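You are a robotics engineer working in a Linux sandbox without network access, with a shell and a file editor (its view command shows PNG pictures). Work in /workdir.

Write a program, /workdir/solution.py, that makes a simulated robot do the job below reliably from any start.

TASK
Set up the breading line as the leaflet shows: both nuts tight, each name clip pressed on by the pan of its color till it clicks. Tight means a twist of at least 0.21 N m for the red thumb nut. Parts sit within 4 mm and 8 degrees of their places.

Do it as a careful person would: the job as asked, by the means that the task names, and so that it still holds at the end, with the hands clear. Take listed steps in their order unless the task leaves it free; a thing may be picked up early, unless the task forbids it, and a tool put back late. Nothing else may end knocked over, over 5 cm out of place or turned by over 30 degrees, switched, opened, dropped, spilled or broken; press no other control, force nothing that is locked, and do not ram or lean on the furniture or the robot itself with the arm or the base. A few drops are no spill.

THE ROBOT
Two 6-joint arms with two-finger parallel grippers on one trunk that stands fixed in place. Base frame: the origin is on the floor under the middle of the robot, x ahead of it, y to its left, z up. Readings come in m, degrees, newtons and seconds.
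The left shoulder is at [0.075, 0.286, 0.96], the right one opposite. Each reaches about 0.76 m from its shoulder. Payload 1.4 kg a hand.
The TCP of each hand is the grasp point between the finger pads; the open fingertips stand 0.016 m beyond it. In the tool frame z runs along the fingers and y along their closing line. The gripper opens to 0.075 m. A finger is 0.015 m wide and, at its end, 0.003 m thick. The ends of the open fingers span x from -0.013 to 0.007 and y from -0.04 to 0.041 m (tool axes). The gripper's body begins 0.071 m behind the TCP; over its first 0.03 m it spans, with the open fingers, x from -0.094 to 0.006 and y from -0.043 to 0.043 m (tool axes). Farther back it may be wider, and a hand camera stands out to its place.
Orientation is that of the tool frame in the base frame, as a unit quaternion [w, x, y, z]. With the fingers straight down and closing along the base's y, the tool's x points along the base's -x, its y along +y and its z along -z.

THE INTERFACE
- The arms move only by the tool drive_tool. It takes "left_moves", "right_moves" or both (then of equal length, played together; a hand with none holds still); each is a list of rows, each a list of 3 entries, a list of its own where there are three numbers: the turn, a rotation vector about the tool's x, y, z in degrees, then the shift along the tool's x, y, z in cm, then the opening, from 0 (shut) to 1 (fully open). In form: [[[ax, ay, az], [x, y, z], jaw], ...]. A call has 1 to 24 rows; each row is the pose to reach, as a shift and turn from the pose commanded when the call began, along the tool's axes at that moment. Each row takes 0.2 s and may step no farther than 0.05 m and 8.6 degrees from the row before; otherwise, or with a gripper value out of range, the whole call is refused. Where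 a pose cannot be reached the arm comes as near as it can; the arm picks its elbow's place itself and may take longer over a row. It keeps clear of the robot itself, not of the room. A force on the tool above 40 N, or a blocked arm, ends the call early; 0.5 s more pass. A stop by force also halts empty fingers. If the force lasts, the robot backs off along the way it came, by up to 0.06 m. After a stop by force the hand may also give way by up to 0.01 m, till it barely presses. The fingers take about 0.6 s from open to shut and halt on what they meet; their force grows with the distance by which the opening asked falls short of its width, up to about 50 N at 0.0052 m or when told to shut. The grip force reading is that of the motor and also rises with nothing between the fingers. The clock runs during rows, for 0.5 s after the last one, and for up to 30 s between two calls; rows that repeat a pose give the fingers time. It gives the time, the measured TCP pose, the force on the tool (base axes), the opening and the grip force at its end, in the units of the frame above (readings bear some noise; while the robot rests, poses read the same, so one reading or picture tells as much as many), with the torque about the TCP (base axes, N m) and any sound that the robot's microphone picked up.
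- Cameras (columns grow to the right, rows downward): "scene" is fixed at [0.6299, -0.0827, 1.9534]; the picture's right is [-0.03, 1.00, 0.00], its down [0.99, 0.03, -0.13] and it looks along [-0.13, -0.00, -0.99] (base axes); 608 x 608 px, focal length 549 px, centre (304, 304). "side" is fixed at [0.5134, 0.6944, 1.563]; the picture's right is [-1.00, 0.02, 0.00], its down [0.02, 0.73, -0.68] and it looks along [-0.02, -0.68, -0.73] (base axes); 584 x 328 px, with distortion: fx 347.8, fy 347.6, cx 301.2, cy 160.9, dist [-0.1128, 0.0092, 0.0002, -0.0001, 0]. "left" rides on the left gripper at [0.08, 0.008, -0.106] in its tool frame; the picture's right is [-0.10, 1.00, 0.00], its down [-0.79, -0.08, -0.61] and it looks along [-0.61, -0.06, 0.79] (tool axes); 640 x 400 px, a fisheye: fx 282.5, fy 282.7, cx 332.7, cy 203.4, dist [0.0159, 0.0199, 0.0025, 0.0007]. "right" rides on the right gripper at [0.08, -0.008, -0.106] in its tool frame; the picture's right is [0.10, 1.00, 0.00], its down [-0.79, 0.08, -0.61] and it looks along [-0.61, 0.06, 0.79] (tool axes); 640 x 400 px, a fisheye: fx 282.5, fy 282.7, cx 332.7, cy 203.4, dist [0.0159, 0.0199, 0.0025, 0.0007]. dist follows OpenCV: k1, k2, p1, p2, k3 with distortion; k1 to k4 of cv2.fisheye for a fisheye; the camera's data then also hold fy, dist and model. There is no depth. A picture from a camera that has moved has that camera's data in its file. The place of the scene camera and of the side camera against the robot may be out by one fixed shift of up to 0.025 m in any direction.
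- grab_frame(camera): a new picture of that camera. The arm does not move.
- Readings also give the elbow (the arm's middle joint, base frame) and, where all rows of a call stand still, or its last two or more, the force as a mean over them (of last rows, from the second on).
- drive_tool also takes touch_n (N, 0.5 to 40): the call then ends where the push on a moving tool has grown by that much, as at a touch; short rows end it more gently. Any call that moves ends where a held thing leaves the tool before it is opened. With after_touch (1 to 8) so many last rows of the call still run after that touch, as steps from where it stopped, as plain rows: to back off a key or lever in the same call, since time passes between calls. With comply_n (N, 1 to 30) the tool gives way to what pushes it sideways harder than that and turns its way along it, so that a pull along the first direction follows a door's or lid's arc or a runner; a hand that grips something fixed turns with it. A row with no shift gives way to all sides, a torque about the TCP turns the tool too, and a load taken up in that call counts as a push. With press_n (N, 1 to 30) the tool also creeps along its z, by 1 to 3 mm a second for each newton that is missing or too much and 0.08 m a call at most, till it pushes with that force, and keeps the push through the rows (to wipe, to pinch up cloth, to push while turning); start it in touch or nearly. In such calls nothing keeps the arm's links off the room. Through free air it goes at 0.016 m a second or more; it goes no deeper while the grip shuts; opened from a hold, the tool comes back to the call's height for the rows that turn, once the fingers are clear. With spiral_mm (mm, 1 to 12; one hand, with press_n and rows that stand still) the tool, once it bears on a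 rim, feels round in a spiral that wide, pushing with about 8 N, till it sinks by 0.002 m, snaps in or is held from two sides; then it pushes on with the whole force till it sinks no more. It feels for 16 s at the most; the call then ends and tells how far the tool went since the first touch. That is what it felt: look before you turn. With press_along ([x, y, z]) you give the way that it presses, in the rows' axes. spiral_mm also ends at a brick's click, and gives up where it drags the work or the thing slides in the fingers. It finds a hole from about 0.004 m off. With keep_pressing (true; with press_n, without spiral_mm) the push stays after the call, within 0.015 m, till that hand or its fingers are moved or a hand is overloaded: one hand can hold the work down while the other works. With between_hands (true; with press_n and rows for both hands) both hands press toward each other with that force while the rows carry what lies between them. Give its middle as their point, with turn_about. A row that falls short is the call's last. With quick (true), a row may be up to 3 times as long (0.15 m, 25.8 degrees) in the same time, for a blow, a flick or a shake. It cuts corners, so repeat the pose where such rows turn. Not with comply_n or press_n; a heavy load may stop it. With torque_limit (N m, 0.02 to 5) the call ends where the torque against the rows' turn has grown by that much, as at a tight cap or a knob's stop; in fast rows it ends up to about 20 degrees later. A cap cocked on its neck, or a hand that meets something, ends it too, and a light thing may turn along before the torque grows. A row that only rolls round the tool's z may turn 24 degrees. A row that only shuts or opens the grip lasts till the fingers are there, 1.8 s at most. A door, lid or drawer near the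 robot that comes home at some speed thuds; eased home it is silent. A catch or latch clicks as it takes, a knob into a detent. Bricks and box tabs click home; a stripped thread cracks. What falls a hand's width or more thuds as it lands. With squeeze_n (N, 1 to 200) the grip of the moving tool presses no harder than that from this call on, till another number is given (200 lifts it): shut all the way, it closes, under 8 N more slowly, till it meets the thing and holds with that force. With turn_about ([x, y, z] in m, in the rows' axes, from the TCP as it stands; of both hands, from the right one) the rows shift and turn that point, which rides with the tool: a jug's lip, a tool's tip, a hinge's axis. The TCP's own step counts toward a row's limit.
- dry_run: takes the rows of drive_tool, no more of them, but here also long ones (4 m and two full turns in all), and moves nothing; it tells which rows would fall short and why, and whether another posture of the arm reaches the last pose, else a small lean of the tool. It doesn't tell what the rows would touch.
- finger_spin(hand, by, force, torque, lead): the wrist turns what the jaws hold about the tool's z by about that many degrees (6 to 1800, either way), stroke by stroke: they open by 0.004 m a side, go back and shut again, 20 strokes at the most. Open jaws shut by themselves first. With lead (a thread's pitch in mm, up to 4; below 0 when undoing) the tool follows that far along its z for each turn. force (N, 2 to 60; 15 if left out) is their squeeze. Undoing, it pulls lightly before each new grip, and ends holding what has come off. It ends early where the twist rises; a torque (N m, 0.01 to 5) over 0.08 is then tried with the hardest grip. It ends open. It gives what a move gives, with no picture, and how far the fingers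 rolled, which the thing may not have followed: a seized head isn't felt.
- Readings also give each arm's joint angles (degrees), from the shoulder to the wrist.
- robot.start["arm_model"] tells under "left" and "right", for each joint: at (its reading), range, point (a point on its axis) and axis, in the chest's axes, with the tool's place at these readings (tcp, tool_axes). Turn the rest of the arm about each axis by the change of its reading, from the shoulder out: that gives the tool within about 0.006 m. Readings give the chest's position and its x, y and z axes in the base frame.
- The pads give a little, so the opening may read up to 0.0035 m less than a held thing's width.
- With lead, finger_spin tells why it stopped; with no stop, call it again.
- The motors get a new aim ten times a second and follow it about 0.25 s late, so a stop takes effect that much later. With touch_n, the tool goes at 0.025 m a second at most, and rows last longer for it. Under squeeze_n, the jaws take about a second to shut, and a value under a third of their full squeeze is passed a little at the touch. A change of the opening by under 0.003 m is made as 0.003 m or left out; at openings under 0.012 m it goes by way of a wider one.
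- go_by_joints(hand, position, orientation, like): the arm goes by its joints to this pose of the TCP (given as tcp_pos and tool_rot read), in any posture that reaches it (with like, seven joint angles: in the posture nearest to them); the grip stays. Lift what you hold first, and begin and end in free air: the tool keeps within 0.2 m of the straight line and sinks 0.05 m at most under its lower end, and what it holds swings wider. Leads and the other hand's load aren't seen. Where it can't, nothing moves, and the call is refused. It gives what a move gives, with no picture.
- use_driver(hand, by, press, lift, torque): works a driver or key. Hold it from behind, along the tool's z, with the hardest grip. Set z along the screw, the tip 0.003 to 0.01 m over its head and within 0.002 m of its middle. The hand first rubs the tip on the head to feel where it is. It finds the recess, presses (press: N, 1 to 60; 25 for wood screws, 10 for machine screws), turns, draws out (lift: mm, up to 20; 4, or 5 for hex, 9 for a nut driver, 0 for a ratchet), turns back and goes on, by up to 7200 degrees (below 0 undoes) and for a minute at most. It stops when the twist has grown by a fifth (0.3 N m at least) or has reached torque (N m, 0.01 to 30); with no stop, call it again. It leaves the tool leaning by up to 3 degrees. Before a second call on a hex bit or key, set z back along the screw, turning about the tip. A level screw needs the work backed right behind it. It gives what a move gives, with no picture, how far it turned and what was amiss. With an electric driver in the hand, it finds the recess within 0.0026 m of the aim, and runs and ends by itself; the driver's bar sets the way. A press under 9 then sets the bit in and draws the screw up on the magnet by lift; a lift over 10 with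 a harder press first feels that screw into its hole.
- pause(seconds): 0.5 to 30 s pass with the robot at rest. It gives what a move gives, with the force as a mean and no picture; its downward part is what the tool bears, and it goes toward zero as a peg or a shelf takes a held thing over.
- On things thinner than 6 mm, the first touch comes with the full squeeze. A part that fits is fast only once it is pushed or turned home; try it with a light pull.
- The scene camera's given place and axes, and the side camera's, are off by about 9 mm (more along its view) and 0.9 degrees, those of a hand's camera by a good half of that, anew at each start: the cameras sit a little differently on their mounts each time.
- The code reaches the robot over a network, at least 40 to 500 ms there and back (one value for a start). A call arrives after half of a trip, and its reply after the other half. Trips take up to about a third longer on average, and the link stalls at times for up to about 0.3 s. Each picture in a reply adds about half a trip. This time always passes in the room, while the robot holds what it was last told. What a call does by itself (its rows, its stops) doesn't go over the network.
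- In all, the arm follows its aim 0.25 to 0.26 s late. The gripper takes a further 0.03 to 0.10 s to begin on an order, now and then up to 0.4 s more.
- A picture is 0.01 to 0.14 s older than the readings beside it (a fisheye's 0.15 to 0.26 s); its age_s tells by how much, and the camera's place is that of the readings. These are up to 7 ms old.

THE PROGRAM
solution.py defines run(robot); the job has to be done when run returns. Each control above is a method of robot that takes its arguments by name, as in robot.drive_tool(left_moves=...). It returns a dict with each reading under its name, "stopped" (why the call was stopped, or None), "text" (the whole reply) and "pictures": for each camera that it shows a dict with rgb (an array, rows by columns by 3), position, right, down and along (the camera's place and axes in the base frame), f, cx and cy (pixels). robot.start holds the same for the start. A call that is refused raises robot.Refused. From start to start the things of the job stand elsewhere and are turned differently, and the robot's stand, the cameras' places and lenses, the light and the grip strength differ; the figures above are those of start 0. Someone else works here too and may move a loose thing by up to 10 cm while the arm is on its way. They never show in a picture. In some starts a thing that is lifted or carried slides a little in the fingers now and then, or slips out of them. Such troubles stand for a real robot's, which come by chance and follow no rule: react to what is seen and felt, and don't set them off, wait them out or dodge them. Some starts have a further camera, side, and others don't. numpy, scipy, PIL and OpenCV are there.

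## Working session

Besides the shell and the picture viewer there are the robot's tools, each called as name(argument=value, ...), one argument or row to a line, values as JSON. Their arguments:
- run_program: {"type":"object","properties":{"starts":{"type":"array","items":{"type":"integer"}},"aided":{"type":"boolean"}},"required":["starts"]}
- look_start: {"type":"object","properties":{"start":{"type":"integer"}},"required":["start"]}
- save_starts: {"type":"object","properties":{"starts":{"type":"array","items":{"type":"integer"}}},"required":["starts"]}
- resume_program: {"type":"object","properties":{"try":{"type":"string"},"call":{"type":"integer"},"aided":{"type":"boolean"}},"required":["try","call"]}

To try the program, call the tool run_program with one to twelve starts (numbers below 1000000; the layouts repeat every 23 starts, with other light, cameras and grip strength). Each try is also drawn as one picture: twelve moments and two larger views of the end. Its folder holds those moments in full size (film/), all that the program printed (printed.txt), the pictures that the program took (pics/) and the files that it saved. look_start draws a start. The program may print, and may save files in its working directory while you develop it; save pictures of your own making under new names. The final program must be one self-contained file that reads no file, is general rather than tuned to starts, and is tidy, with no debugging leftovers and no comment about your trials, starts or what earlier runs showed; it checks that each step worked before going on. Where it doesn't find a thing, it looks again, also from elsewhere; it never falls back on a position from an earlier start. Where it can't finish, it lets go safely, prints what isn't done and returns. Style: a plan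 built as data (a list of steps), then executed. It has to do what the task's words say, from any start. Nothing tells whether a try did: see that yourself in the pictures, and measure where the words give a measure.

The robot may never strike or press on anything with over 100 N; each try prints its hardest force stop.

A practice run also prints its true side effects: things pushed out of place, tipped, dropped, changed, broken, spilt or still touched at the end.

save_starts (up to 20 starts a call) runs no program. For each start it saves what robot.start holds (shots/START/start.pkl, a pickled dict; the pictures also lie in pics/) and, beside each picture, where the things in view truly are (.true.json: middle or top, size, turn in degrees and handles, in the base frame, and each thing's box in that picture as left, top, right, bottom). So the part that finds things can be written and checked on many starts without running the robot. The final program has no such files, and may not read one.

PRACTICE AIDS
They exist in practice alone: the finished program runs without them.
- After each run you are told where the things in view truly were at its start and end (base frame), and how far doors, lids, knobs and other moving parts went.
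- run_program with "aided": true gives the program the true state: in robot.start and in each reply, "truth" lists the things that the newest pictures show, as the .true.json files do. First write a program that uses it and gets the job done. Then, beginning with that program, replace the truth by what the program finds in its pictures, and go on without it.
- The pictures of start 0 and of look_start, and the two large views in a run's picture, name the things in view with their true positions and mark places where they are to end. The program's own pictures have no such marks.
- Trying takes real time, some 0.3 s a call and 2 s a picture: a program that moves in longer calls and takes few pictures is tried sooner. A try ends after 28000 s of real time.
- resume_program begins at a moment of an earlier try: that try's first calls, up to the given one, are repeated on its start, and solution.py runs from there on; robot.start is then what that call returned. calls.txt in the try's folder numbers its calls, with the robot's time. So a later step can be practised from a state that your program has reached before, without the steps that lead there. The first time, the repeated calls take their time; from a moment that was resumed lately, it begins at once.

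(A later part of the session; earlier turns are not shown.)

```bash
cd /workdir && cat src/j_terrain.py src/j_u_lost.py src/k_choose.py
```

```text
# ---------------------------------------------------------------- keeping the hand clear

MARGINS = (1, 2, 3, 5, 7, 10, 14, 20)
TERRAIN_ORIGIN, TERRAIN_SIZE, HEIGHT_STEP = np.array([-0.1, -0.95]), (1200, 1900), 0.1 * MM


def cells_of(points):
    cells = ((points[..., :2] - TERRAIN_ORIGIN) / MM + 0.5).astype(np.int32)
    return cells.clip(0, np.subtract(TERRAIN_SIZE, 1))


def paint(image, points, value):
    """Fills the convex hull of points on a map with cells of 1 mm."""
    return cv2.fillConvexPoly(image, cv2.convexHull(cells_of(points)[:, ::-1].astype(np.int32)), value)


class Terrain:
    """The height of what stands on the table, grown sideways by each of the margins."""

    def __init__(self, things):
        tops = []
        for shape, at in things:
            solids = [list(itertools.product(*box)) for box in np.stack([shape.low, shape.high], -1)]
            solids += [np.vstack([ring(x, y, z, radius) for z in ends]) for x, y, radius, *ends in shape.posts]
            tops += [apply(at, corners) for corners in solids]
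        heights = np.zeros(TERRAIN_SIZE, np.uint16)
        for corners in sorted(tops, key=lambda corners: corners[:, 2].max()):
            paint(heights, corners, round((corners[:, 2].max() - TABLE) / HEIGHT_STEP))
        self.layers = np.empty((len(MARGINS), *TERRAIN_SIZE), np.uint16)
        for layer, step in zip(self.layers, np.diff((0, *MARGINS))):
            layer[:] = heights = cv2.dilate(heights, cv2.getStructuringElement(cv2.MORPH_ELLIPSE, (2 * step + 1,) * 2))

    def headroom(self, poses, cloud, extra=0):
        """For each pose, how high a cloud stays over the terrain, with its margins so many levels wider."""
        points, levels = placed(poses, cloud[0]), cloud[1]
        cells = cells_of(points)
        ground = self.layers[np.minimum(levels + extra, len(MARGINS) - 1), cells[..., 0], cells[..., 1]]
        return (points[..., 2] - TABLE - ground * HEIGHT_STEP - levels * MM).min(-1)


SIGHT_LINE = np.linspace((0.018, 0, -0.017), (0.068, 0, -0.089), 25), np.zeros(25, int)


@functools.cache
def hand_cloud(opening_mm):
    """Points on the gripper and its camera, with the level of margin that each needs."""
    pieces = [*gripper_pieces(opening_mm * MM), *(np.array(list(itertools.product(*box))) * MM for box in CAMERA)]
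    points = np.vstack([fill(corners, count) for corners, count in zip(pieces, (6, 4, 4, 3) * 2 + (7, 4, 3, 4))])
    points = points[np.unique((points / 0.003).round(), axis=0, return_index=True)[1]]
    return points, np.digitize(-points[:, 2], np.array([0, 15, 35, 55]) * MM)


# ---------------------------------------------------------------- a part that may lie any way up

BLURS = (9, 6, 4, 2.5, 1.5)
RESTING_FACES = [rot_x(90), rot_x(-90), rot_y(90), rot_y(-90), rot_x(180)]


class Clues:
    """What a picture tells of a lost part: edges and patches of its colour that no other part accounts for."""

    def __init__(self, fit, part):
        view, self.into_camera = fit.view, inverse(fit.camera)
        colour = (likeness(Chart(view, fit.camera).against_table(view.smooth), part.colour) - 0.5) * view.usable
        for other in fit.bodies:
            if other.seen and length(np.subtract(other.colour, part.colour)) < 0.2:
                pixels = view.project(apply(self.into_camera @ other.pose, other.shape.points))
                cv2.fillConvexPoly(colour, cv2.convexHull(pixels.round().astype(np.int32)), 0)
        fit.blank_others(part)
        slope = np.stack(np.gradient(np.sqrt(view.smooth + 20), axis=(1, 0)), -1) @ (1, 1j)
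        edges = (slope ** 2).sum(-1) / ((np.abs(slope) ** 2).sum(-1) + 0.25 ** 2) * view.usable
        self.view, self.scale = view, view.focal[0] * MM / length((self.into_camera @ part.lost_at)[:3, 3])
        self.maps = {blur: (gaussian_filter(edges, blur * self.scale) * np.hypot(blur * self.scale, 1),
                            gaussian_filter(colour, blur * self.scale / 2)) for blur in BLURS}

    def scores(self, poses, points, steps, blur):
        """How well the edge samples of the part suit the picture, blurred by so many mm, at each of the poses."""
        def read(image, pixels):
            column, row = np.moveaxis((pixels + 0.5).astype(int).clip(0, np.subtract(image.shape[::-1], 1)), -1, 0)
            return image[row, column]

        inner = 0.8 * points + 0.2 * points.mean(0)
        pixels, onward, inside = (self.view.project(placed(self.into_camera @ poses, cloud))
                                  for cloud in (points, points + unit(steps) * MM, inner))
        along = (onward - pixels) @ (1, 1j)
        edges, colour = self.maps[blur]
        across = -(read(edges, pixels) * along.conj() ** 2).real / (np.abs(along) + 1e-9) / self.scale
        return (across + 0.6 * read(colour, inside)).mean(-1)


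def likeliest_pose(terrain, part, clues, places):
    """The pose of a lost part that best suits the clues, at rest on the terrain near one of some poses."""
    random, shape = np.random.default_rng(len(clues)), part.shape
    pick = random.permutation(len(shape.points))[:90]
    points, steps, middle = shape.points[pick], shape.steps[pick], shape.bounds.mean(0)
    cloud = shape.points[::1 + len(shape.points) // 150]
    cloud = cloud, np.zeros(len(cloud), int)

    def posed(middles, rotations):
        poses = np.tile(np.eye(4), (len(middles), 1, 1))
        poses[:, :3, :3], poses[:, :3, 3] = rotations, middles - rotations @ middle
        return poses

    def turns(vectors):
        return Rotation.from_rotvec(vectors).as_matrix()

    def scores(poses, blur):
        afloat = np.minimum(np.abs(terrain.headroom(poses, cloud)) / 0.015, 1)
        return np.mean([view.scores(poses, points, steps, blur) for view in clues], 0) - 0.1 * afloat

    found, count = [], 4000
    for place, width in places:
        tips = turns(random.normal(0, 22 * DEG, (count, 3)) * (1, 1, 0) * (random.random((count, 1)) < 0.7))
        tips[:count // 8] = np.resize(RESTING_FACES, (count // 8, 3, 3))
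        yaws = yaw_of(place) * DEG + random.normal(0, random.choice((0.15, 5), count))
        poses = posed(place[:3, 3] + random.normal(0, width, (count, 3)), turns(np.outer(yaws, EZ)) @ tips)
        poses[:, 2, 3] -= terrain.headroom(poses, cloud)
        found.append(poses[np.argsort(-scores(poses, BLURS[0]))[:12]])
    best = np.vstack([[part.pose], *found])
    for blur in np.repeat(BLURS, 3):
        draws = random.normal(0, 0.7 * blur * MM, (len(best), 4000 // len(best), 6))
        draws[:, 0] = 0
        starts, flat = best.repeat(draws.shape[1], 0), draws.reshape(-1, 6)
        poses = posed(placed(starts, middle[None])[:, 0] + flat[:, :3],
                      turns(flat[:, 3:] / length(points - middle).mean()) @ starts[:, :3, :3])
        marks = scores(poses, blur).reshape(len(best), -1)
        best = poses.reshape(len(best), -1, 4, 4)[np.arange(len(best)), marks.argmax(1)]
        best = best[np.argsort(-marks.max(1))[:int(0.8 * len(best)) + 1]]
    return best[0]


# ---------------------------------------------------------------- choosing arms, grasps and places

FINGER_ROOM, RELEASE_ROOM = 0.012, 0.007
HANDLING_COST, TOWING_COST, MISHAP_COST = 4, 2, 3
# Where a part can stand on the frame's deck for a while: x, y, yaw and a cost, which is high near an edge.
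DECK_SPOTS = {GUARD: [(x, y * step, yaw, cost + 2.5 * abs(y)) for y in (-1, 0, 1) for yaw in (-90, 90)
                      for x, step, cost in ((-143, 35, 8), (-52.5, 60, 2.5), (52.5, 60, 2), (175, 60, 6))],
              NUT: [(x, -94, 0, 2) for x in (-52.5, 52.5)]}
STROKE_HEADINGS, STROKE_PITCHES = np.arange(-270, 270, 6), (0, 15, 28, 35, 41, 46, 50)
STROKE_HEIGHT, STROKE_OPENING, LONGEST_STROKE = 0.0155, 0.037, 90
STROKES = np.array([[hand_pose(EZ * STROKE_HEIGHT, heading, pitch) for heading in STROKE_HEADINGS]
                    for pitch in STROKE_PITCHES])
FRICTION_RADIUS = 0.19
# The robot's own body ends at this x and z; balls about the hand keep clear of it.
BODY_EDGE = np.array([0.166, 0.851])
HAND_BALLS = np.array([[-0.044, 0, -0.055, 0.065], [-0.044, 0, -0.122, 0.052], [0.08, 0, -0.106, 0.015]])

Way = collections.namedtuple("Way", "cost arm grasp twist spot")
Tow = collections.namedtuple("Tow", "arm grasp shift frames blockers")


def reach_cost(arm, tools):
    """How awkward it is for the arm to come down to each of the poses; infinite where it cannot."""
    balls = placed(tools, HAND_BALLS[:, :3])[..., ::2]
    apart = (length(np.maximum(balls - BODY_EDGE, 0)) - HAND_BALLS[:, 3]).min(-1)
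    cost = np.where(apart > 0.018, np.exp(3 - apart / 0.01), np.inf)
    for height in (0, 0.04):
        joints, spare = arm.joints_for(tools + np.outer((0, 0, height, 0), (0, 0, 0, 1)))
        room = np.minimum(joints - JOINT_RANGE[:, 0], JOINT_RANGE[:, 1] - joints).min(-1)
        room = np.minimum(room, joints[..., 1] + 30)
        cost = cost + np.where((spare > 0.004) & (room > 5), np.exp(1 - spare / 0.012) + np.exp(1 - room / 8), np.inf)
    return cost


def clearance_cost(terrain, tools, openings):
    """How tight it is around the gripper and its camera's view at each of the poses; infinite where it would touch."""
    openings = np.broadcast_to(np.minimum(openings, FULL_OPENING) / MM, tools.shape[:-2]).round().ravel()
    flat, cost = tools.reshape(-1, 4, 4), np.full(len(openings), np.inf)
    for opening, first in itertools.product(set(openings), range(0, len(flat), 1000)):
        clear = first + np.flatnonzero(openings[first:first + 1000] == opening)
        for extra, price in enumerate((3, 1.2, 0.4, 0)):
            clear = clear[terrain.headroom(flat[clear], hand_cloud(opening), extra) > 0.5 * MM]
            cost[clear] = price
    return (cost + 3 * (terrain.headroom(flat, SIGHT_LINE) < 0)).reshape(tools.shape[:-2])


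def tool_costs(arms, terrain, tools, openings, wanted=True):
    """For each arm, the cost of having its hand at each of the poses."""
    costs = np.where(wanted, [reach_cost(arm, tools) for arm in arms], np.inf)
    usable = np.isfinite(costs).any(0)
    costs[:, usable] += clearance_cost(terrain, tools[usable], np.broadcast_to(openings, usable.shape)[usable])
    return costs


def finger_room(twist):
    return FINGER_ROOM + np.abs(twist) * 0.6 * MM


def terrain_later(world, part, frame):
    """The terrain by the time of a part's turn, with the frame at this pose and the seats before it taken."""
    earlier = itertools.takewhile(lambda seat: part.name not in seat.names, SEATS)
    things = [(seat.kind.shape, frame @ seat.pose) for seat in earlier] + [(FRAME.shape, frame)]
    return Terrain(things + [(other.shape, other.pose) for other in world.loose() if other is not part])


def pick_costs(world, part, terrain=None):
    """The cost of taking a part from where it is, by arm, grasp and twist."""
    kind, twists = part.kind, np.array(TWISTS)
    tools = part.pose @ kind.approaches
    turned = tools @ inverse(kind.grasps)[:, None]
    free = world.floor_room(turned, part) > 0
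    free &= kind.period > 0 and not (part.carrier or part.askew)
    openings = kind.widths[:, None] + finger_room(twists)
    costs = tool_costs(world.arms, terrain or world.terrain(part if part.askew else None), tools, openings, free | (twists == 0))
    if part.askew:
        upright = flat_pose(0.5, 0, 0, TABLE + 0.2)
        costs += clearance_cost(Terrain([(part.shape, upright)]), upright @ kind.approaches, openings)
    mishaps = np.array([part.mishaps[arm.hand] for arm in world.arms])
    return costs + (kind.costs + MISHAP_COST * mishaps)[..., None] + np.abs(twists) / 6


def seat_costs(world, seat, frame, also=()):
    """The cost of letting a part go at a seat, by arm and grasp, were the frame at this pose and more seats taken."""
    kind, shift = seat.kind, frame @ inverse(world.frame.pose)
    terrain = Terrain([(other.shape, shift @ other.pose) for other in [world.frame] + world.seated()]
                      + [(other.kind.shape, frame @ other.pose) for other in also])
    costs = tool_costs(world.arms, terrain, frame @ seat.goals[:, None] @ kind.grasps, kind.widths + seat.room)
    return kind.any_turn((costs + seat.prices[:, None]).min(1)) + seat.steepness


def free_spots(world, part, tow):
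    """Poses where a part could stand for a while: as they are now, as they are after a tow, and their costs."""
    def room_at(spots):
        rooms = [world.floor_room(spots, part, tow.frames if tow else ())]
        rooms += [outside(other.kind, placed(inverse(other.pose) @ spots, part.kind.footprint)[..., :2]).min(-1) - 0.1
                  for other in world.loose() if other.hemmed and other is not part]
        return np.min(rooms, 0) * (world.overhang(spots, part) < 0)

    spots = np.array([flat_pose(x, y, 0) for x, y in np.vstack(GROUND[::6, ::6])])
    spots = np.vstack([spots @ pose(rotation=rot_z(yaw)) for yaw in range(0, part.kind.period or 1, 30)])
    room = batched(room_at, spots, 3000)
    free = room > 0.008
    now = later = spots[free]
    costs = 2.5 * np.exp(-room[free] / 0.02)
    terrain, sole = world.terrain(part), (part.kind.footprint + 0.012 * EZ, np.full(len(part.kind.footprint), 4))
    towing_hand = apply(FRAME.grasps[tow.grasp] if tow else pose(EZ), hand_cloud(60)[0])
    for x, y, yaw, cost in DECK_SPOTS.get(part.kind, ()):
        at = flat_pose(x * MM, y * MM, yaw, DECK * MM)
        clear = part.shape.distance(apply(inverse(at), towing_hand)).min() > 0.02
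        if clear and (part.kind is GUARD or not tow) and terrain.headroom(world.frame.pose @ at, sole) > 0:
            later = np.vstack([later, [(tow.frames[-1] if tow else world.frame.pose) @ at]])
            now, costs = np.vstack([now, [world.frame.pose @ at]]), np.r_[costs, cost]
    return now, later, costs + 2 * length(now[:, :2, 3] - part.pose[:2, 3]) + HANDLING_COST


def best_way(world, costs, spot=None):
    arm, grasp, twist = np.unravel_index(costs.argmin(), costs.shape)
    return Way(costs.min(), world.arms[arm], grasp, twist, spot)


def way_by_spot(world, part, picks, seats, tow=None):
    """The best way to a spot from which the part can go on to its seat, after the tow if there is one."""
    kind, openings = part.kind, part.kind.widths + FINGER_ROOM
    now, later, costs = free_spots(world, part, tow)
    terrains = world.terrain(part), terrain_later(world, part, tow.frames[-1]) if tow else world.terrain(part)

    def totals(down, up):
        up = up + kind.costs
        onward = np.minimum((up + seats[:, None]).min((0, 2)), up.min((0, 2)) + 5 * HANDLING_COST)
        return kind.any_turn(down), onward + (kind.any_turn(down) + picks.min(-1)[:, None]).min((0, 2))

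    def bounds_at(spots):
        return totals(*[np.array([reach_cost(arm, spots[:, k, None] @ kind.grasps) for arm in world.arms]) for k in (0, 1)])[1]

    best = Way(np.inf, None, 0, 0, None)
    if len(now):
        bounds = costs + batched(bounds_at, np.stack([now, later], 1), 100)
        for batch in np.array_split(bounds.argsort(), len(now) // 30 + 1)[:12]:
            if bounds[batch[0]] >= best.cost:
                break
            down, total = totals(*[tool_costs(world.arms, terrain, at[batch, None] @ kind.grasps, openings)
                                   for terrain, at in zip(terrains, (now, later))])
            k = (total + costs[batch]).argmin()
            way = best_way(world, picks + down[:, k, :, None], now[batch[k]])._replace(cost=total[k] + costs[batch[k]])
            best = min(best, way, key=lambda way: way.cost)
    return best


def way_to_seat(world, part, seat):
    """The best way for a part toward its seat: straight there, or to a spot where it is taken anew."""
    picks, seats = pick_costs(world, part), seat_costs(world, seat, world.frame.pose)
    ways = [best_way(world, picks + seats[..., None])]
    if np.isfinite(picks.min()) and ways[0].cost > picks.min() + seats.min() + HANDLING_COST + 2:
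        ways.append(way_by_spot(world, part, picks + part.moves ** 2, seats))
    return min(ways, key=lambda way: way.cost)


def hindrance(world, seat, empty):
    """How much harder the other empty seats get to reach once this one is taken."""
    costs = [[min(seat_costs(world, other, world.frame.pose, also).min(), 30) for also in ([seat], [])]
             for other in empty if other is not seat]
    return sum(after - before for after, before in costs)


def stroke_costs(costs):
    """From the costs along STROKE_HEADINGS, those of strokes by their first heading and their span."""
    costs, spans = np.minimum(costs, 1e4), np.arange(3, LONGEST_STROKE // 6 + 1)
    sums, first = np.cumsum(costs, -1), np.arange(1, len(STROKE_HEADINGS) - spans[-1])[:, None]
    means = (sums[..., first + spans] - sums[..., first - 1]) / (spans + 1)
    ends = costs[..., first] + costs[..., first + spans]
    steepness = (np.maximum(np.array(STROKE_PITCHES) - 32, 0) / 6) ** 2
    return means + 0.3 * ends + 55 / spans + steepness[:, None, None], first[:, 0], spans


@functools.cache
def seat_tools():
    """For each seat, the hand's poses there in the frame's axes, with their costs among the parts before it."""
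    frame, found = flat_pose(0.5, 0, 0), []
    things = [(FRAME.shape, frame)]
    for seat in SEATS:
        terrain, kind = Terrain(things), seat.kind
        tools = seat.goals[:, None] @ kind.grasps
        costs = clearance_cost(terrain, frame @ tools, kind.widths + seat.room) + seat.prices[:, None]
        costs += kind.costs + seat.steepness
        found.append((tools[costs < costs.min() + 16], costs[costs < costs.min() + 16]))
        if kind is NUT:
            tools = seat.pose @ STROKES
            found.append((tools, clearance_cost(terrain, frame @ tools, STROKE_OPENING)))
        things.append((kind.shape, frame @ seat.pose))
    return found


def working_costs(world, frames):
    """How awkward all the seats are to reach with the frame at each of these poses."""
    total = 0
    for tools, costs in seat_tools():
        clear = np.isfinite(costs)
        reach = np.full((len(world.arms), len(frames), *costs.shape), np.inf)
        reach[:, :, clear] = [reach_cost(arm, frames[:, None] @ tools[clear]) + costs[clear] for arm in world.arms]
        if costs.ndim > 1:
            reach = stroke_costs(reach)[0]
        total = total + np.minimum(np.moveaxis(reach, 1, 0).reshape(len(frames), -1).min(1), 40)
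    return total


def towed(frame, point, shift):
    """The frame's poses while a point of it is drawn along a straight way; it swings in behind that point."""
    frames, count = [], max(1, round(float(length(shift)) / 0.015))
    for _ in range(count):
        lever = frame[:3, :3] @ (point - (*FRAME.outline.mean(1), 0))
        swing = np.cross(lever, shift / count)[2] / (FRICTION_RADIUS ** 2 + length(lever[:2]) ** 2)
        frame = nudge(frame @ pose(point), np.r_[shift / count, 0, 0, swing]) @ pose(-point)
        frames.append(frame)
    return np.array(frames)


def tows_from(world, grips, point, longest, fixed):
    """The tows that the best of some grips at one point of the frame allow, each with its cost."""
    frame, loose = world.frame.pose, world.loose()
    own = np.flatnonzero(np.isfinite(grips).any(0))
    for reach, angle in itertools.product(np.arange(0.03, longest, 0.02), range(130, 231, 10)):
        shift = rot_z(angle) @ EX * reach
        costs = grips[:, own] + [reach_cost(arm, pose(shift) @ frame @ FRAME.grasps[own]) for arm in world.arms]
        arm, grasp = np.unravel_index(costs.argmin(), costs.shape)
        frames = towed(frame, point, shift)
        overhang = world.overhang(frames[-1], world.frame)
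        if costs.min() < 12 and overhang < 0.03:
            gaps = np.array([outside(FRAME, placed(inverse(frames) @ part.pose, part.kind.footprint)[..., :2]).min()
                             for part in loose])
            blockers = [part for part, room in zip(loose, gaps) if room < 0.004 + 0.04 * reach]
            cost = TOWING_COST + 0.5 * costs.min() + 10 * reach + np.exp(-gaps.clip(0) / 0.012).sum()
            cost += max(overhang - 0.012, 0) / 0.01
            cost += sum(HANDLING_COST * (0.3 + part.moves + part.kind.face_height / 0.05) for part in blockers)
            cost += sum(1000 for part in blockers if part in fixed)
            yield cost, Tow(world.arms[arm], own[grasp], shift, frames, blockers)


def hemmed_in(world, frame):
    """The loose parts that would get much harder to take with the frame at this pose."""
    return [part for part in world.loose()
            if outside(FRAME, apply(inverse(frame) @ part.pose, part.kind.footprint)[:, :2]).min() < 0.07
            and pick_costs(world, part, terrain_later(world, part, frame)).min() > pick_costs(world, part).min() + 6]


def choose_tow(world, fixed):
    """How best to draw the frame to where all its seats are in reach, if at all. Parts in fixed stay.
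    A frame that can be held in few places is first drawn only a little nearer."""
    grips = tool_costs(world.arms, world.terrain(), world.frame.pose @ FRAME.grasps, FRAME.widths + FINGER_ROOM)
    grips = np.where(grips + FRAME.costs < 12, grips + FRAME.costs, np.inf)
    points = (FRAME.grasps @ inverse(PINCH))[:, :3, 3].round(4)
    usable = np.unique(points[np.isfinite(grips).any(0)], axis=0)
    options = [option for point in usable for option in
               tows_from(world, np.where((points == point).all(1), grips, np.inf), point, 0.26 if len(usable) > 6 else 0.1, fixed)]
    poses = [world.frame.pose] + [tow.frames[-1] for _, tow in options]
    keys = np.round([[at[0, 3] / 0.015, at[1, 3] / 0.04, yaw_of(at) / 6] for at in poses])
    _, first, same = np.unique(keys, axis=0, return_index=True, return_inverse=True)
    working = batched(functools.partial(working_costs, world), np.array(poses)[first], 40)
    totals = 2 * working[same.ravel()] + ([0] + [cost for cost, _ in options])
    if totals.argmin() == 0:
        return None
    tow = options[totals.argmin() - 1][1]
    tow.blockers.extend(part for part in hemmed_in(world, tow.frames[-1]) if part not in tow.blockers + fixed)
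    tow.blockers.sort(key=lambda part: part.kind is GUARD)
    return tow
```

```bash
cd /workdir && cat src/l_handle.py
```

```text
# ---------------------------------------------------------------- carrying parts

ROUGH, HOVER = spread(3, 3, 3, 3), 0.004
OFFSETS = np.vstack(np.mgrid[-10:10.1:0.5, -10:10.1:0.5].T) * MM


def cloud_of(arm):
    """The cloud of the hand with what it holds, or else with its fingers both as they are and as they will be."""
    points, levels = hand_cloud(round(arm.opening / MM))
    if arm.load:
        held = apply(arm.load.in_hand, arm.load.shape.points[::2])
        more = held, np.zeros(len(held), int)
    else:
        more = hand_cloud(round(arm.jaw / MM))
    return np.vstack([points, more[0]]), np.r_[levels, more[1]]


def height_to_clear(world, arm, tool, extra=5):
    """How far the hand has to be over a pose to be clear of everything there."""
    return max(0.0, -world.terrain().headroom(tool, cloud_of(arm), extra))


def rise(world, arm, more=0.005):
    """Lifts the hand gently out of what stands around it."""
    arm.line(raised(arm.tool, height_to_clear(world, arm, arm.tool) + more), STEADY)


def travel(world, arm, goal):
    """Goes to a true pose by the lowest way that is clear."""
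    terrain, cloud, start = world.terrain(), cloud_of(arm), arm.tool
    for level in min(start[2, 3], goal[2, 3]) + np.arange(0, 0.25, 0.015):
        up, down = (arm.straight(end, raised(end, max(level - end[2, 3], 0))) for end in (start, goal))
        across = np.linspace(up[-1], down[-1], int(np.abs(up[-1] - down[-1]).max() / 1.5) + 2)
        if terrain.headroom(np.array([arm.tool_at(joints) for joints in across]), cloud, 4).min() > 0.012:
            break
    arm.follow(np.vstack([up[1:], down[::-1]]), BRISK)


def park(world, arms):
    for arm in arms:
        if np.abs(arm.joints - PARKED).max() > 10:
            travel(world, arm, arm.tool_at(PARKED))


def hover_over(world, arm, part, grasp, opening):
    """Brings the open fingers to just over a part, guided by the hand's camera."""
    park(world, [other for other in world.arms if other is not arm])
    arm.jaw = min(opening, FULL_OPENING)
    height = height_to_clear(world, arm, part.pose @ grasp)
    travel(world, arm, raised(part.pose @ grasp, height + 0.022))
    world.look(arm, part)
    part.confirm(in_view=True)
    arm.settle(raised(part.pose @ grasp, height + 0.006), SNUG * 1.5)
    world.look(arm)
    part.confirm()
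    arm.settle(raised(part.pose @ grasp, height + 0.006), SNUG * (2, 2, 3, 2, 2, 2))


def reach_for(world, arm, part, grasp, opening):
    """Brings the open fingers round a part; one that lies askew is neared along its own upright."""
    before = raised(grasp, 0.022 * part.askew)
    hover_over(world, arm, part, before, opening)
    if part.askew:
        arm.settle(part.pose @ before, SNUG * 1.5)
        world.look(arm)
        arm.settle(part.pose @ before, SNUG * 1.5)
    arm.settle(part.pose @ grasp, SNUG * 1.5)
    world.look(arm)
    part.confirm()
    arm.settle(part.pose @ grasp, SNUG * 1.2)
    if arm.tool[2, 3] > (part.pose @ grasp)[2, 3] + 0.005:
        raise Trouble(f"the fingers do not get round the {part.name}")


def shut_on(arm, part, width, squeeze=None):
    """Shuts the fingers, and makes sure that they hold something of the right width."""
    arm.grip(0, squeeze_n=squeeze or part.kind.squeeze)
    if not max(width - 0.005, 0.001) < arm.opening < width + 0.004:
        raise Trouble(f"the fingers did not close on the {part.name}")


def pick(world, part, way):
    kind, arm = part.kind, way.arm
    reach_for(world, arm, part, kind.approaches[way.grasp, way.twist], kind.widths[way.grasp] + finger_room(TWISTS[way.twist]))
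    shut_on(arm, part, kind.widths[way.grasp])
    arm.load, arm.empty_bias = part, arm.bias
    part.holder, part.carrier, part.seat, part.askew = arm, "camera", None, False
    # Shut fingers centre the part and square it up; along the pads it stays as it was seen.
    off = gap(inverse(part.pose @ kind.approaches[way.grasp, way.twist]) @ arm.tool, np.eye(4))
    part.in_hand = inverse(kind.grasps[way.grasp] @ nudge(np.eye(4), off * (1, 0, 1, 0, 1, 0)))
    part.pose = arm.tool @ part.in_hand
    part.loosen(2 if way.twist else 0.6, 2)
    arm.settle(raised(arm.tool, 0.015), ROUGH * 1.5, tries=3)
    world.look(arm, part)
    part.confirm()


def draw_nearer(world, part):
    """Draws a part that is beyond grasp some way nearer under the shut fingertips, if they can get onto it.
    The hand lies on its side for that, which keeps its camera off the table."""
    spots = apply(part.pose, 0.7 * part.kind.footprint[::2] + EZ * (part.kind.face_height + 0.009))
    ways = list(itertools.product(range(-60, 61, 15), range(45, 66, 5), (-90, 90)))
    tools = np.array([[hand_pose(spot, heading, pitch) @ pose(-0.007 * EZ, rot_z(roll)) for heading, pitch, roll in ways]
                      for spot in spots])
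    shifts = np.array([pose(rot_z(heading) @ EX * -0.06) for heading, _, _ in ways])
    costs = tool_costs(world.arms, world.terrain(), tools, 0, world.floor_room(shifts @ part.pose, part) > 0.003)
    way = best_way(world, costs + length(spots - part.pose[:3, 3])[:, None] / 0.01)
    if np.isfinite(way.cost):
        arm, shift = way.arm, shifts[way.twist]
        reach_for(world, arm, part, inverse(part.pose) @ tools[way.grasp, way.twist], 0)
        arm.dip(0.008, push=3)
        arm.bear(arm.straight(arm.tool, shift @ arm.tool)[1:], -3 * EZ)
        arm.relax()
        part.pose = shift @ part.pose


def best_goal(world, arm, goals, prices, room):
    """Of some poses for the part in hand, in any of its turns, the one that suits the arm best."""
    part = arm.load
    goals = goals[:, None] @ part.kind.turns
    tools, terrain = goals @ inverse(part.in_hand), world.terrain()
    costs = np.minimum(reach_cost(arm, tools), 100) + prices[:, None]
    costs += np.minimum(clearance_cost(terrain, tools, arm.opening + room), 8)
    costs -= np.minimum(terrain.headroom(tools, hand_cloud(round((arm.opening + room) / MM))), 0) / MM
    best = np.unravel_index(costs.argmin(), costs.shape)
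    if costs[best] > 50:
        raise Trouble(f"the {part.name} cannot be put down the way it is held")
    return goals[best]


def carry_over(world, arm, goal):
    """Brings the part in hand to safely over a pose, and looks."""
    part, tool = arm.load, goal @ inverse(arm.load.in_hand)
    travel(world, arm, raised(tool, max(HOVER, height_to_clear(world, arm, tool)) + 0.015))
    part.cov[:6, :6] += np.diag((3 * SLIPPING) ** 2)
    world.look(arm, part)


def close_in(world, arm, goal, tolerance):
    """Brings the part in hand to where a short dip ends at goal(), a pose that follows from what each picture shows."""
    def tool(over):
        return pose(arm.slope() * over) @ goal() @ inverse(arm.load.in_hand)

    for over in (2 * HOVER, HOVER, HOVER, HOVER):
        arm.settle(tool(over), tolerance * (1.5 if over > HOVER else 1), tries=4)
        world.look(arm)
        if length(arm.scale(tolerance * (1, 1, 2, 1, 1, 1)) @ gap(tool(HOVER), arm.tool)) < 1.2:
            break


def let_go(world, arm, room, resting):
    """Opens the fingers, lifts them clear, and looks for the part near where it should come to rest."""
    part = arm.load
    arm.relax()
    arm.grip(max(arm.opening + room + 0.002, 0.013))
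    arm.load, arm.bias, part.holder, part.pose = None, arm.empty_bias, None, resting
    part.carrier = "frame" if resting[2, 3] > TABLE + 0.003 else None
    part.doubt(part.seat.settling if part.seat else SURVEYED)
    rise(world, arm, 0.01)
    world.look(arm, part)


def set_down(world, arm, spots, prices):
    """Stands the part in hand on the table or the frame's deck, at the best of some spots."""
    part, spot = arm.load, best_goal(world, arm, spots, prices, RELEASE_ROOM)
    carry_over(world, arm, raised(spot, 0.003))
    close_in(world, arm, lambda: raised(spot, 0.003), ROUGH)
    arm.bear(arm.straight(arm.tool, spot @ inverse(part.in_hand))[1:])
    at = arm.tool @ part.in_hand
    let_go(world, arm, RELEASE_ROOM, flat_pose(*at[:2, 3], yaw_of(at), spot[2, 3]))
    part.confirm()


def misfit(world, part, seat):
    """How far a part is from its seat: a shift and a turn in the frame's axes."""
    at = inverse(world.frame.pose) @ (part.holder.tool @ part.in_hand if part.holder else part.pose)
    miss = min((gap(at, seat.pose @ way) for way in part.kind.turns), key=lambda miss: length(miss[3:]))
    return miss * (1, 1, 1, 1, 1, part.kind.period > 0)


def held_fast(world, arm, seat):
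    """Whether the part in hand stays on its seat when it is pushed to either side."""
    joints, places = arm.joints, []
    for side in (-1, 1):
        arm.lean(joints, 3.5 * side * arm.tool[:3, 1] - 2.5 * EZ, 4)
        world.look(arm, world.frame)
        places.append(misfit(world, arm.load, seat)[:2])
    arm.lean(joints, -2.5 * EZ, 3)
    return length(places[1] - places[0]) < 3 * MM and length(places[0]) < 7 * MM


def lower_onto(arm, tool, rim, snug):
    """Lets the hand down past a rim at some height over a pose, and on to that pose.
    Into a snug seat it goes under a light push, for as long as it sinks."""
    arm.dip(arm.tool[2, 3] - tool[2, 3] - rim + 0.005)
    before = np.inf
    while snug and 0.5 * MM < (height := arm.tool[2, 3] - tool[2, 3]) < before - 0.7 * MM:
        arm.dip(0.002, push=1.5)
        before = height
    if not snug:
        arm.bear(arm.straight(arm.tool, tool)[1:])


def next_offset(world, arm, seat, misses):
    """Where the part in hand most likely seems to be when it truly is over its seat, given the offsets and heights
    at which it has met the rim. Pictures tell least about its distance, and that shows in the rim's height."""
    sight = unit(arm.load.pose[:3, 3] - (arm.tool @ arm.mount)[:3, 3]) @ world.frame.pose[:3, :3]
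    cov = np.outer(sight, sight) * (3 * MM) ** 2 + np.diag(seat.doubt ** 2)
    errors = np.c_[OFFSETS, np.full(len(OFFSETS), misses[-1][2] - seat.entry - 0.7 * MM)]
    chances = 1 / (4 + (errors @ inverse(cov) * errors).sum(1)) ** 3
    for miss in misses:
        chances *= 1 - 0.85 * np.exp(-(length(OFFSETS - miss[:2]) / seat.play) ** 2)
    return OFFSETS[chances.argmax()]


def clicked(arm):
    """Whether a catch was heard to take, and not to let go again since."""
    return max(arm.heard.rfind("snap"), arm.heard.rfind("click")) > arm.heard.rfind("pop")


def press_home(arm):
    """Pushes the clip in hand down ever harder. Tells whether it has clicked."""
    joints = arm.joints
    for push in (6, 10, 14, 18, 22, 26, 29, 32):
        arm.lean(joints, -push * EZ, 5)
        if home := clicked(arm):
            break
    arm.lean(joints, -2 * EZ, 9)
    return home


def centre(world, arm, goal):
    """Corrects the sideways drift of a part that has been lowered into a seat with play, just over goal()."""
    for _ in range(3):
        miss = gap(goal(), arm.tool @ arm.load.in_hand)
        if length(miss[:2]) < 1.3 * MM and miss[2] > -0.004:
            break
        arm.settle(raised(goal(), 0.001) @ inverse(arm.load.in_hand), spread(1, 3, 3, 2), tries=4)
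        world.look(arm)


def insert(world, arm, seat):
    """Puts the part in hand on its seat and lets it go. Where it meets the rim, it is lifted and tried a little aside."""
    part, frame = arm.load, world.frame
    local = inverse(frame.pose) @ best_goal(world, arm, frame.pose @ seat.goals, seat.prices, seat.room)
    release, rim, offset, misses = (local - seat.pose)[2, 3], seat.entry, np.zeros(2), []

    def goal(height):
        return frame.pose @ pose((*offset, height - release)) @ local

    carry_over(world, arm, goal(rim))
    for _ in range(12):
        part.confirm()
        close_in(world, arm, lambda: goal(rim), seat.tolerance)
        part.confirm()
        frame.confirm()
        arm.heard = ""
        lower_onto(arm, goal(release) @ inverse(part.in_hand), rim - release, seat.snug)
        world.look(arm, part if part.kind is GUARD else frame)
        miss = misfit(world, part, seat)[:3]
        sunk = miss[2] < (release + 0.005 if seat.entry - release > 0.008 else rim - 1.7 * MM) and length(miss[:2]) < 0.008
        if sunk and (part.kind is not NUT or held_fast(world, arm, seat)) and (part.kind is not CLIP or press_home(arm)):
            if not seat.snug:
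                offset = np.zeros(2)
                centre(world, arm, lambda: goal(release))
            turned = min(part.kind.turns, key=lambda way: length(gap(local, seat.pose @ way)[3:]))
            part.seat = seat
            return let_go(world, arm, seat.room, raised(frame.pose @ seat.pose @ turned, seat.thread))
        misses.append((*offset, miss[2]))
        rim = np.clip(np.max(misses, 0)[2], seat.entry - 0.001, seat.entry + 0.005)
        offset = next_offset(world, arm, seat, misses)
        arm.relax()
        arm.line(raised(arm.tool, max(rim + 0.005 - miss[2], 0.005)))
    raise Trouble(f"the {part.name} does not go onto its seat")


# ---------------------------------------------------------------- the frame and the nuts

THREAD_PITCH, TIGHT_TWIST = 1.2 * MM, 0.22


def tow_frame(world, tow):
    """Pinches a web of the frame's deck and draws the frame along, with no more force than it takes."""
    arm, frame = tow.arm, world.frame
    reach_for(world, arm, frame, FRAME.grasps[tow.grasp], FRAME.widths[tow.grasp] + FINGER_ROOM)
    shut_on(arm, frame, FRAME.widths[tow.grasp])
    start, held = arm.tool, inverse(frame.pose) @ arm.tool
    point = (held @ inverse(PINCH))[:3, 3]
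    way, total = unit(tow.shift), length(tow.shift)
    first, pull, trim, done = frame.pose, 8.0, np.zeros(6), 0.0
    while done < total - 0.004 and pull < 34:
        here, aim = (arm.joints_for(towed(first, point, way * far)[-1] @ held)[0] for far in (done, min(done + 0.012, total)))
        trim += 0.6 * (here - arm.joints)
        arm.lean(aim + trim, pull * way, 4)
        moved = (arm.tool @ inverse(PINCH) - start @ inverse(PINCH))[:3, 3] @ way - done
        done += moved
        pull += np.clip((0.009 - moved) / 0.005, -2, 1.5)
        world.move_frame(towed(first, point, way * done)[-1])
    arm.relax(9)
    arm.grip(FRAME.widths[tow.grasp] + FINGER_ROOM)
    for part in world.parts.values():
        if part is frame or part.carrier:
            part.doubt(spread(5, 0.2, 0.1, 4) if part is frame else SURVEYED)
    rise(world, arm, 0.04)
    world.look(arm, frame)
    frame.confirm()


def screw_down(world, nut):
    """Gives a nut some strokes down its stud. At the bottom the grip hardens till it meets enough twist."""
    tools = world.frame.pose @ nut.seat.pose @ STROKES
    costs, firsts, spans = stroke_costs(tool_costs(world.arms, world.terrain(nut), tools, STROKE_OPENING))
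    for hand, pitch in nut.slips:
        costs[hand, pitch] += MISHAP_COST
    if costs.min() > 100 or len(nut.twists) > 150:
        raise Trouble(f"the {nut.name} cannot be turned tight")
    hand, pitch, first, span = np.unravel_index(costs.argmin(), costs.shape)
    arm, stroke = world.arms[hand], STROKES[pitch, firsts[first]:firsts[first] + spans[span] + 1][::-1]

    def set_height(height):
        nut.pose = raised(world.frame.pose @ nut.seat.pose, np.clip(height, 0, nut.seat.thread))
        nut.doubt(spread(0.3, 0.7, 0.2, 0))
        return misfit(world, nut, nut.seat)[2]

    set_height(misfit(world, nut, nut.seat)[2])
    nut.slips.append((hand, pitch))
    back = stroke[len(stroke) // 2::-1]
    reach_for(world, arm, nut, back[0], STROKE_OPENING)
    height = set_height(misfit(world, nut, nut.seat)[2])
    for _ in range(16):
        if nut.stalls and len(stroke) > 9:
            stroke, back = stroke[1:-1], back[:-1]
        arm.follow(arm.joints_for(nut.pose @ back)[0][1:], STEADY)
        shut_on(arm, nut, NUT.widths[0], min(25 + 8 * nut.stalls, 200))
        arm.bear(arm.joints_for(nut.pose @ stroke)[0][1:], -EZ * (height > 0.0055), STEADY)
        nut.twists.append(arm.reply[arm.hand + "_torque"][2])
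        arm.jaw = STROKE_OPENING
        arm.relax()
        if height < 2.5 * MM:
            twists = np.array(nut.twists[-2:]) - np.median(nut.twists[:12])
            nut.stalls += twists[-1] > TIGHT_TWIST / 2
            nut.tight = twists.min() > (2 if nut.stalls < 6 else 1) * TIGHT_TWIST
        if nut.tight:
            break
        height, back = set_height(height - THREAD_PITCH * spans[span] * 6 / 360), stroke[::-1]
    nut.slips.pop()
    nut.doubt(spread(0.3, 1, 0.2, 0))
    rise(world, arm)
    world.look(arm, nut)
```

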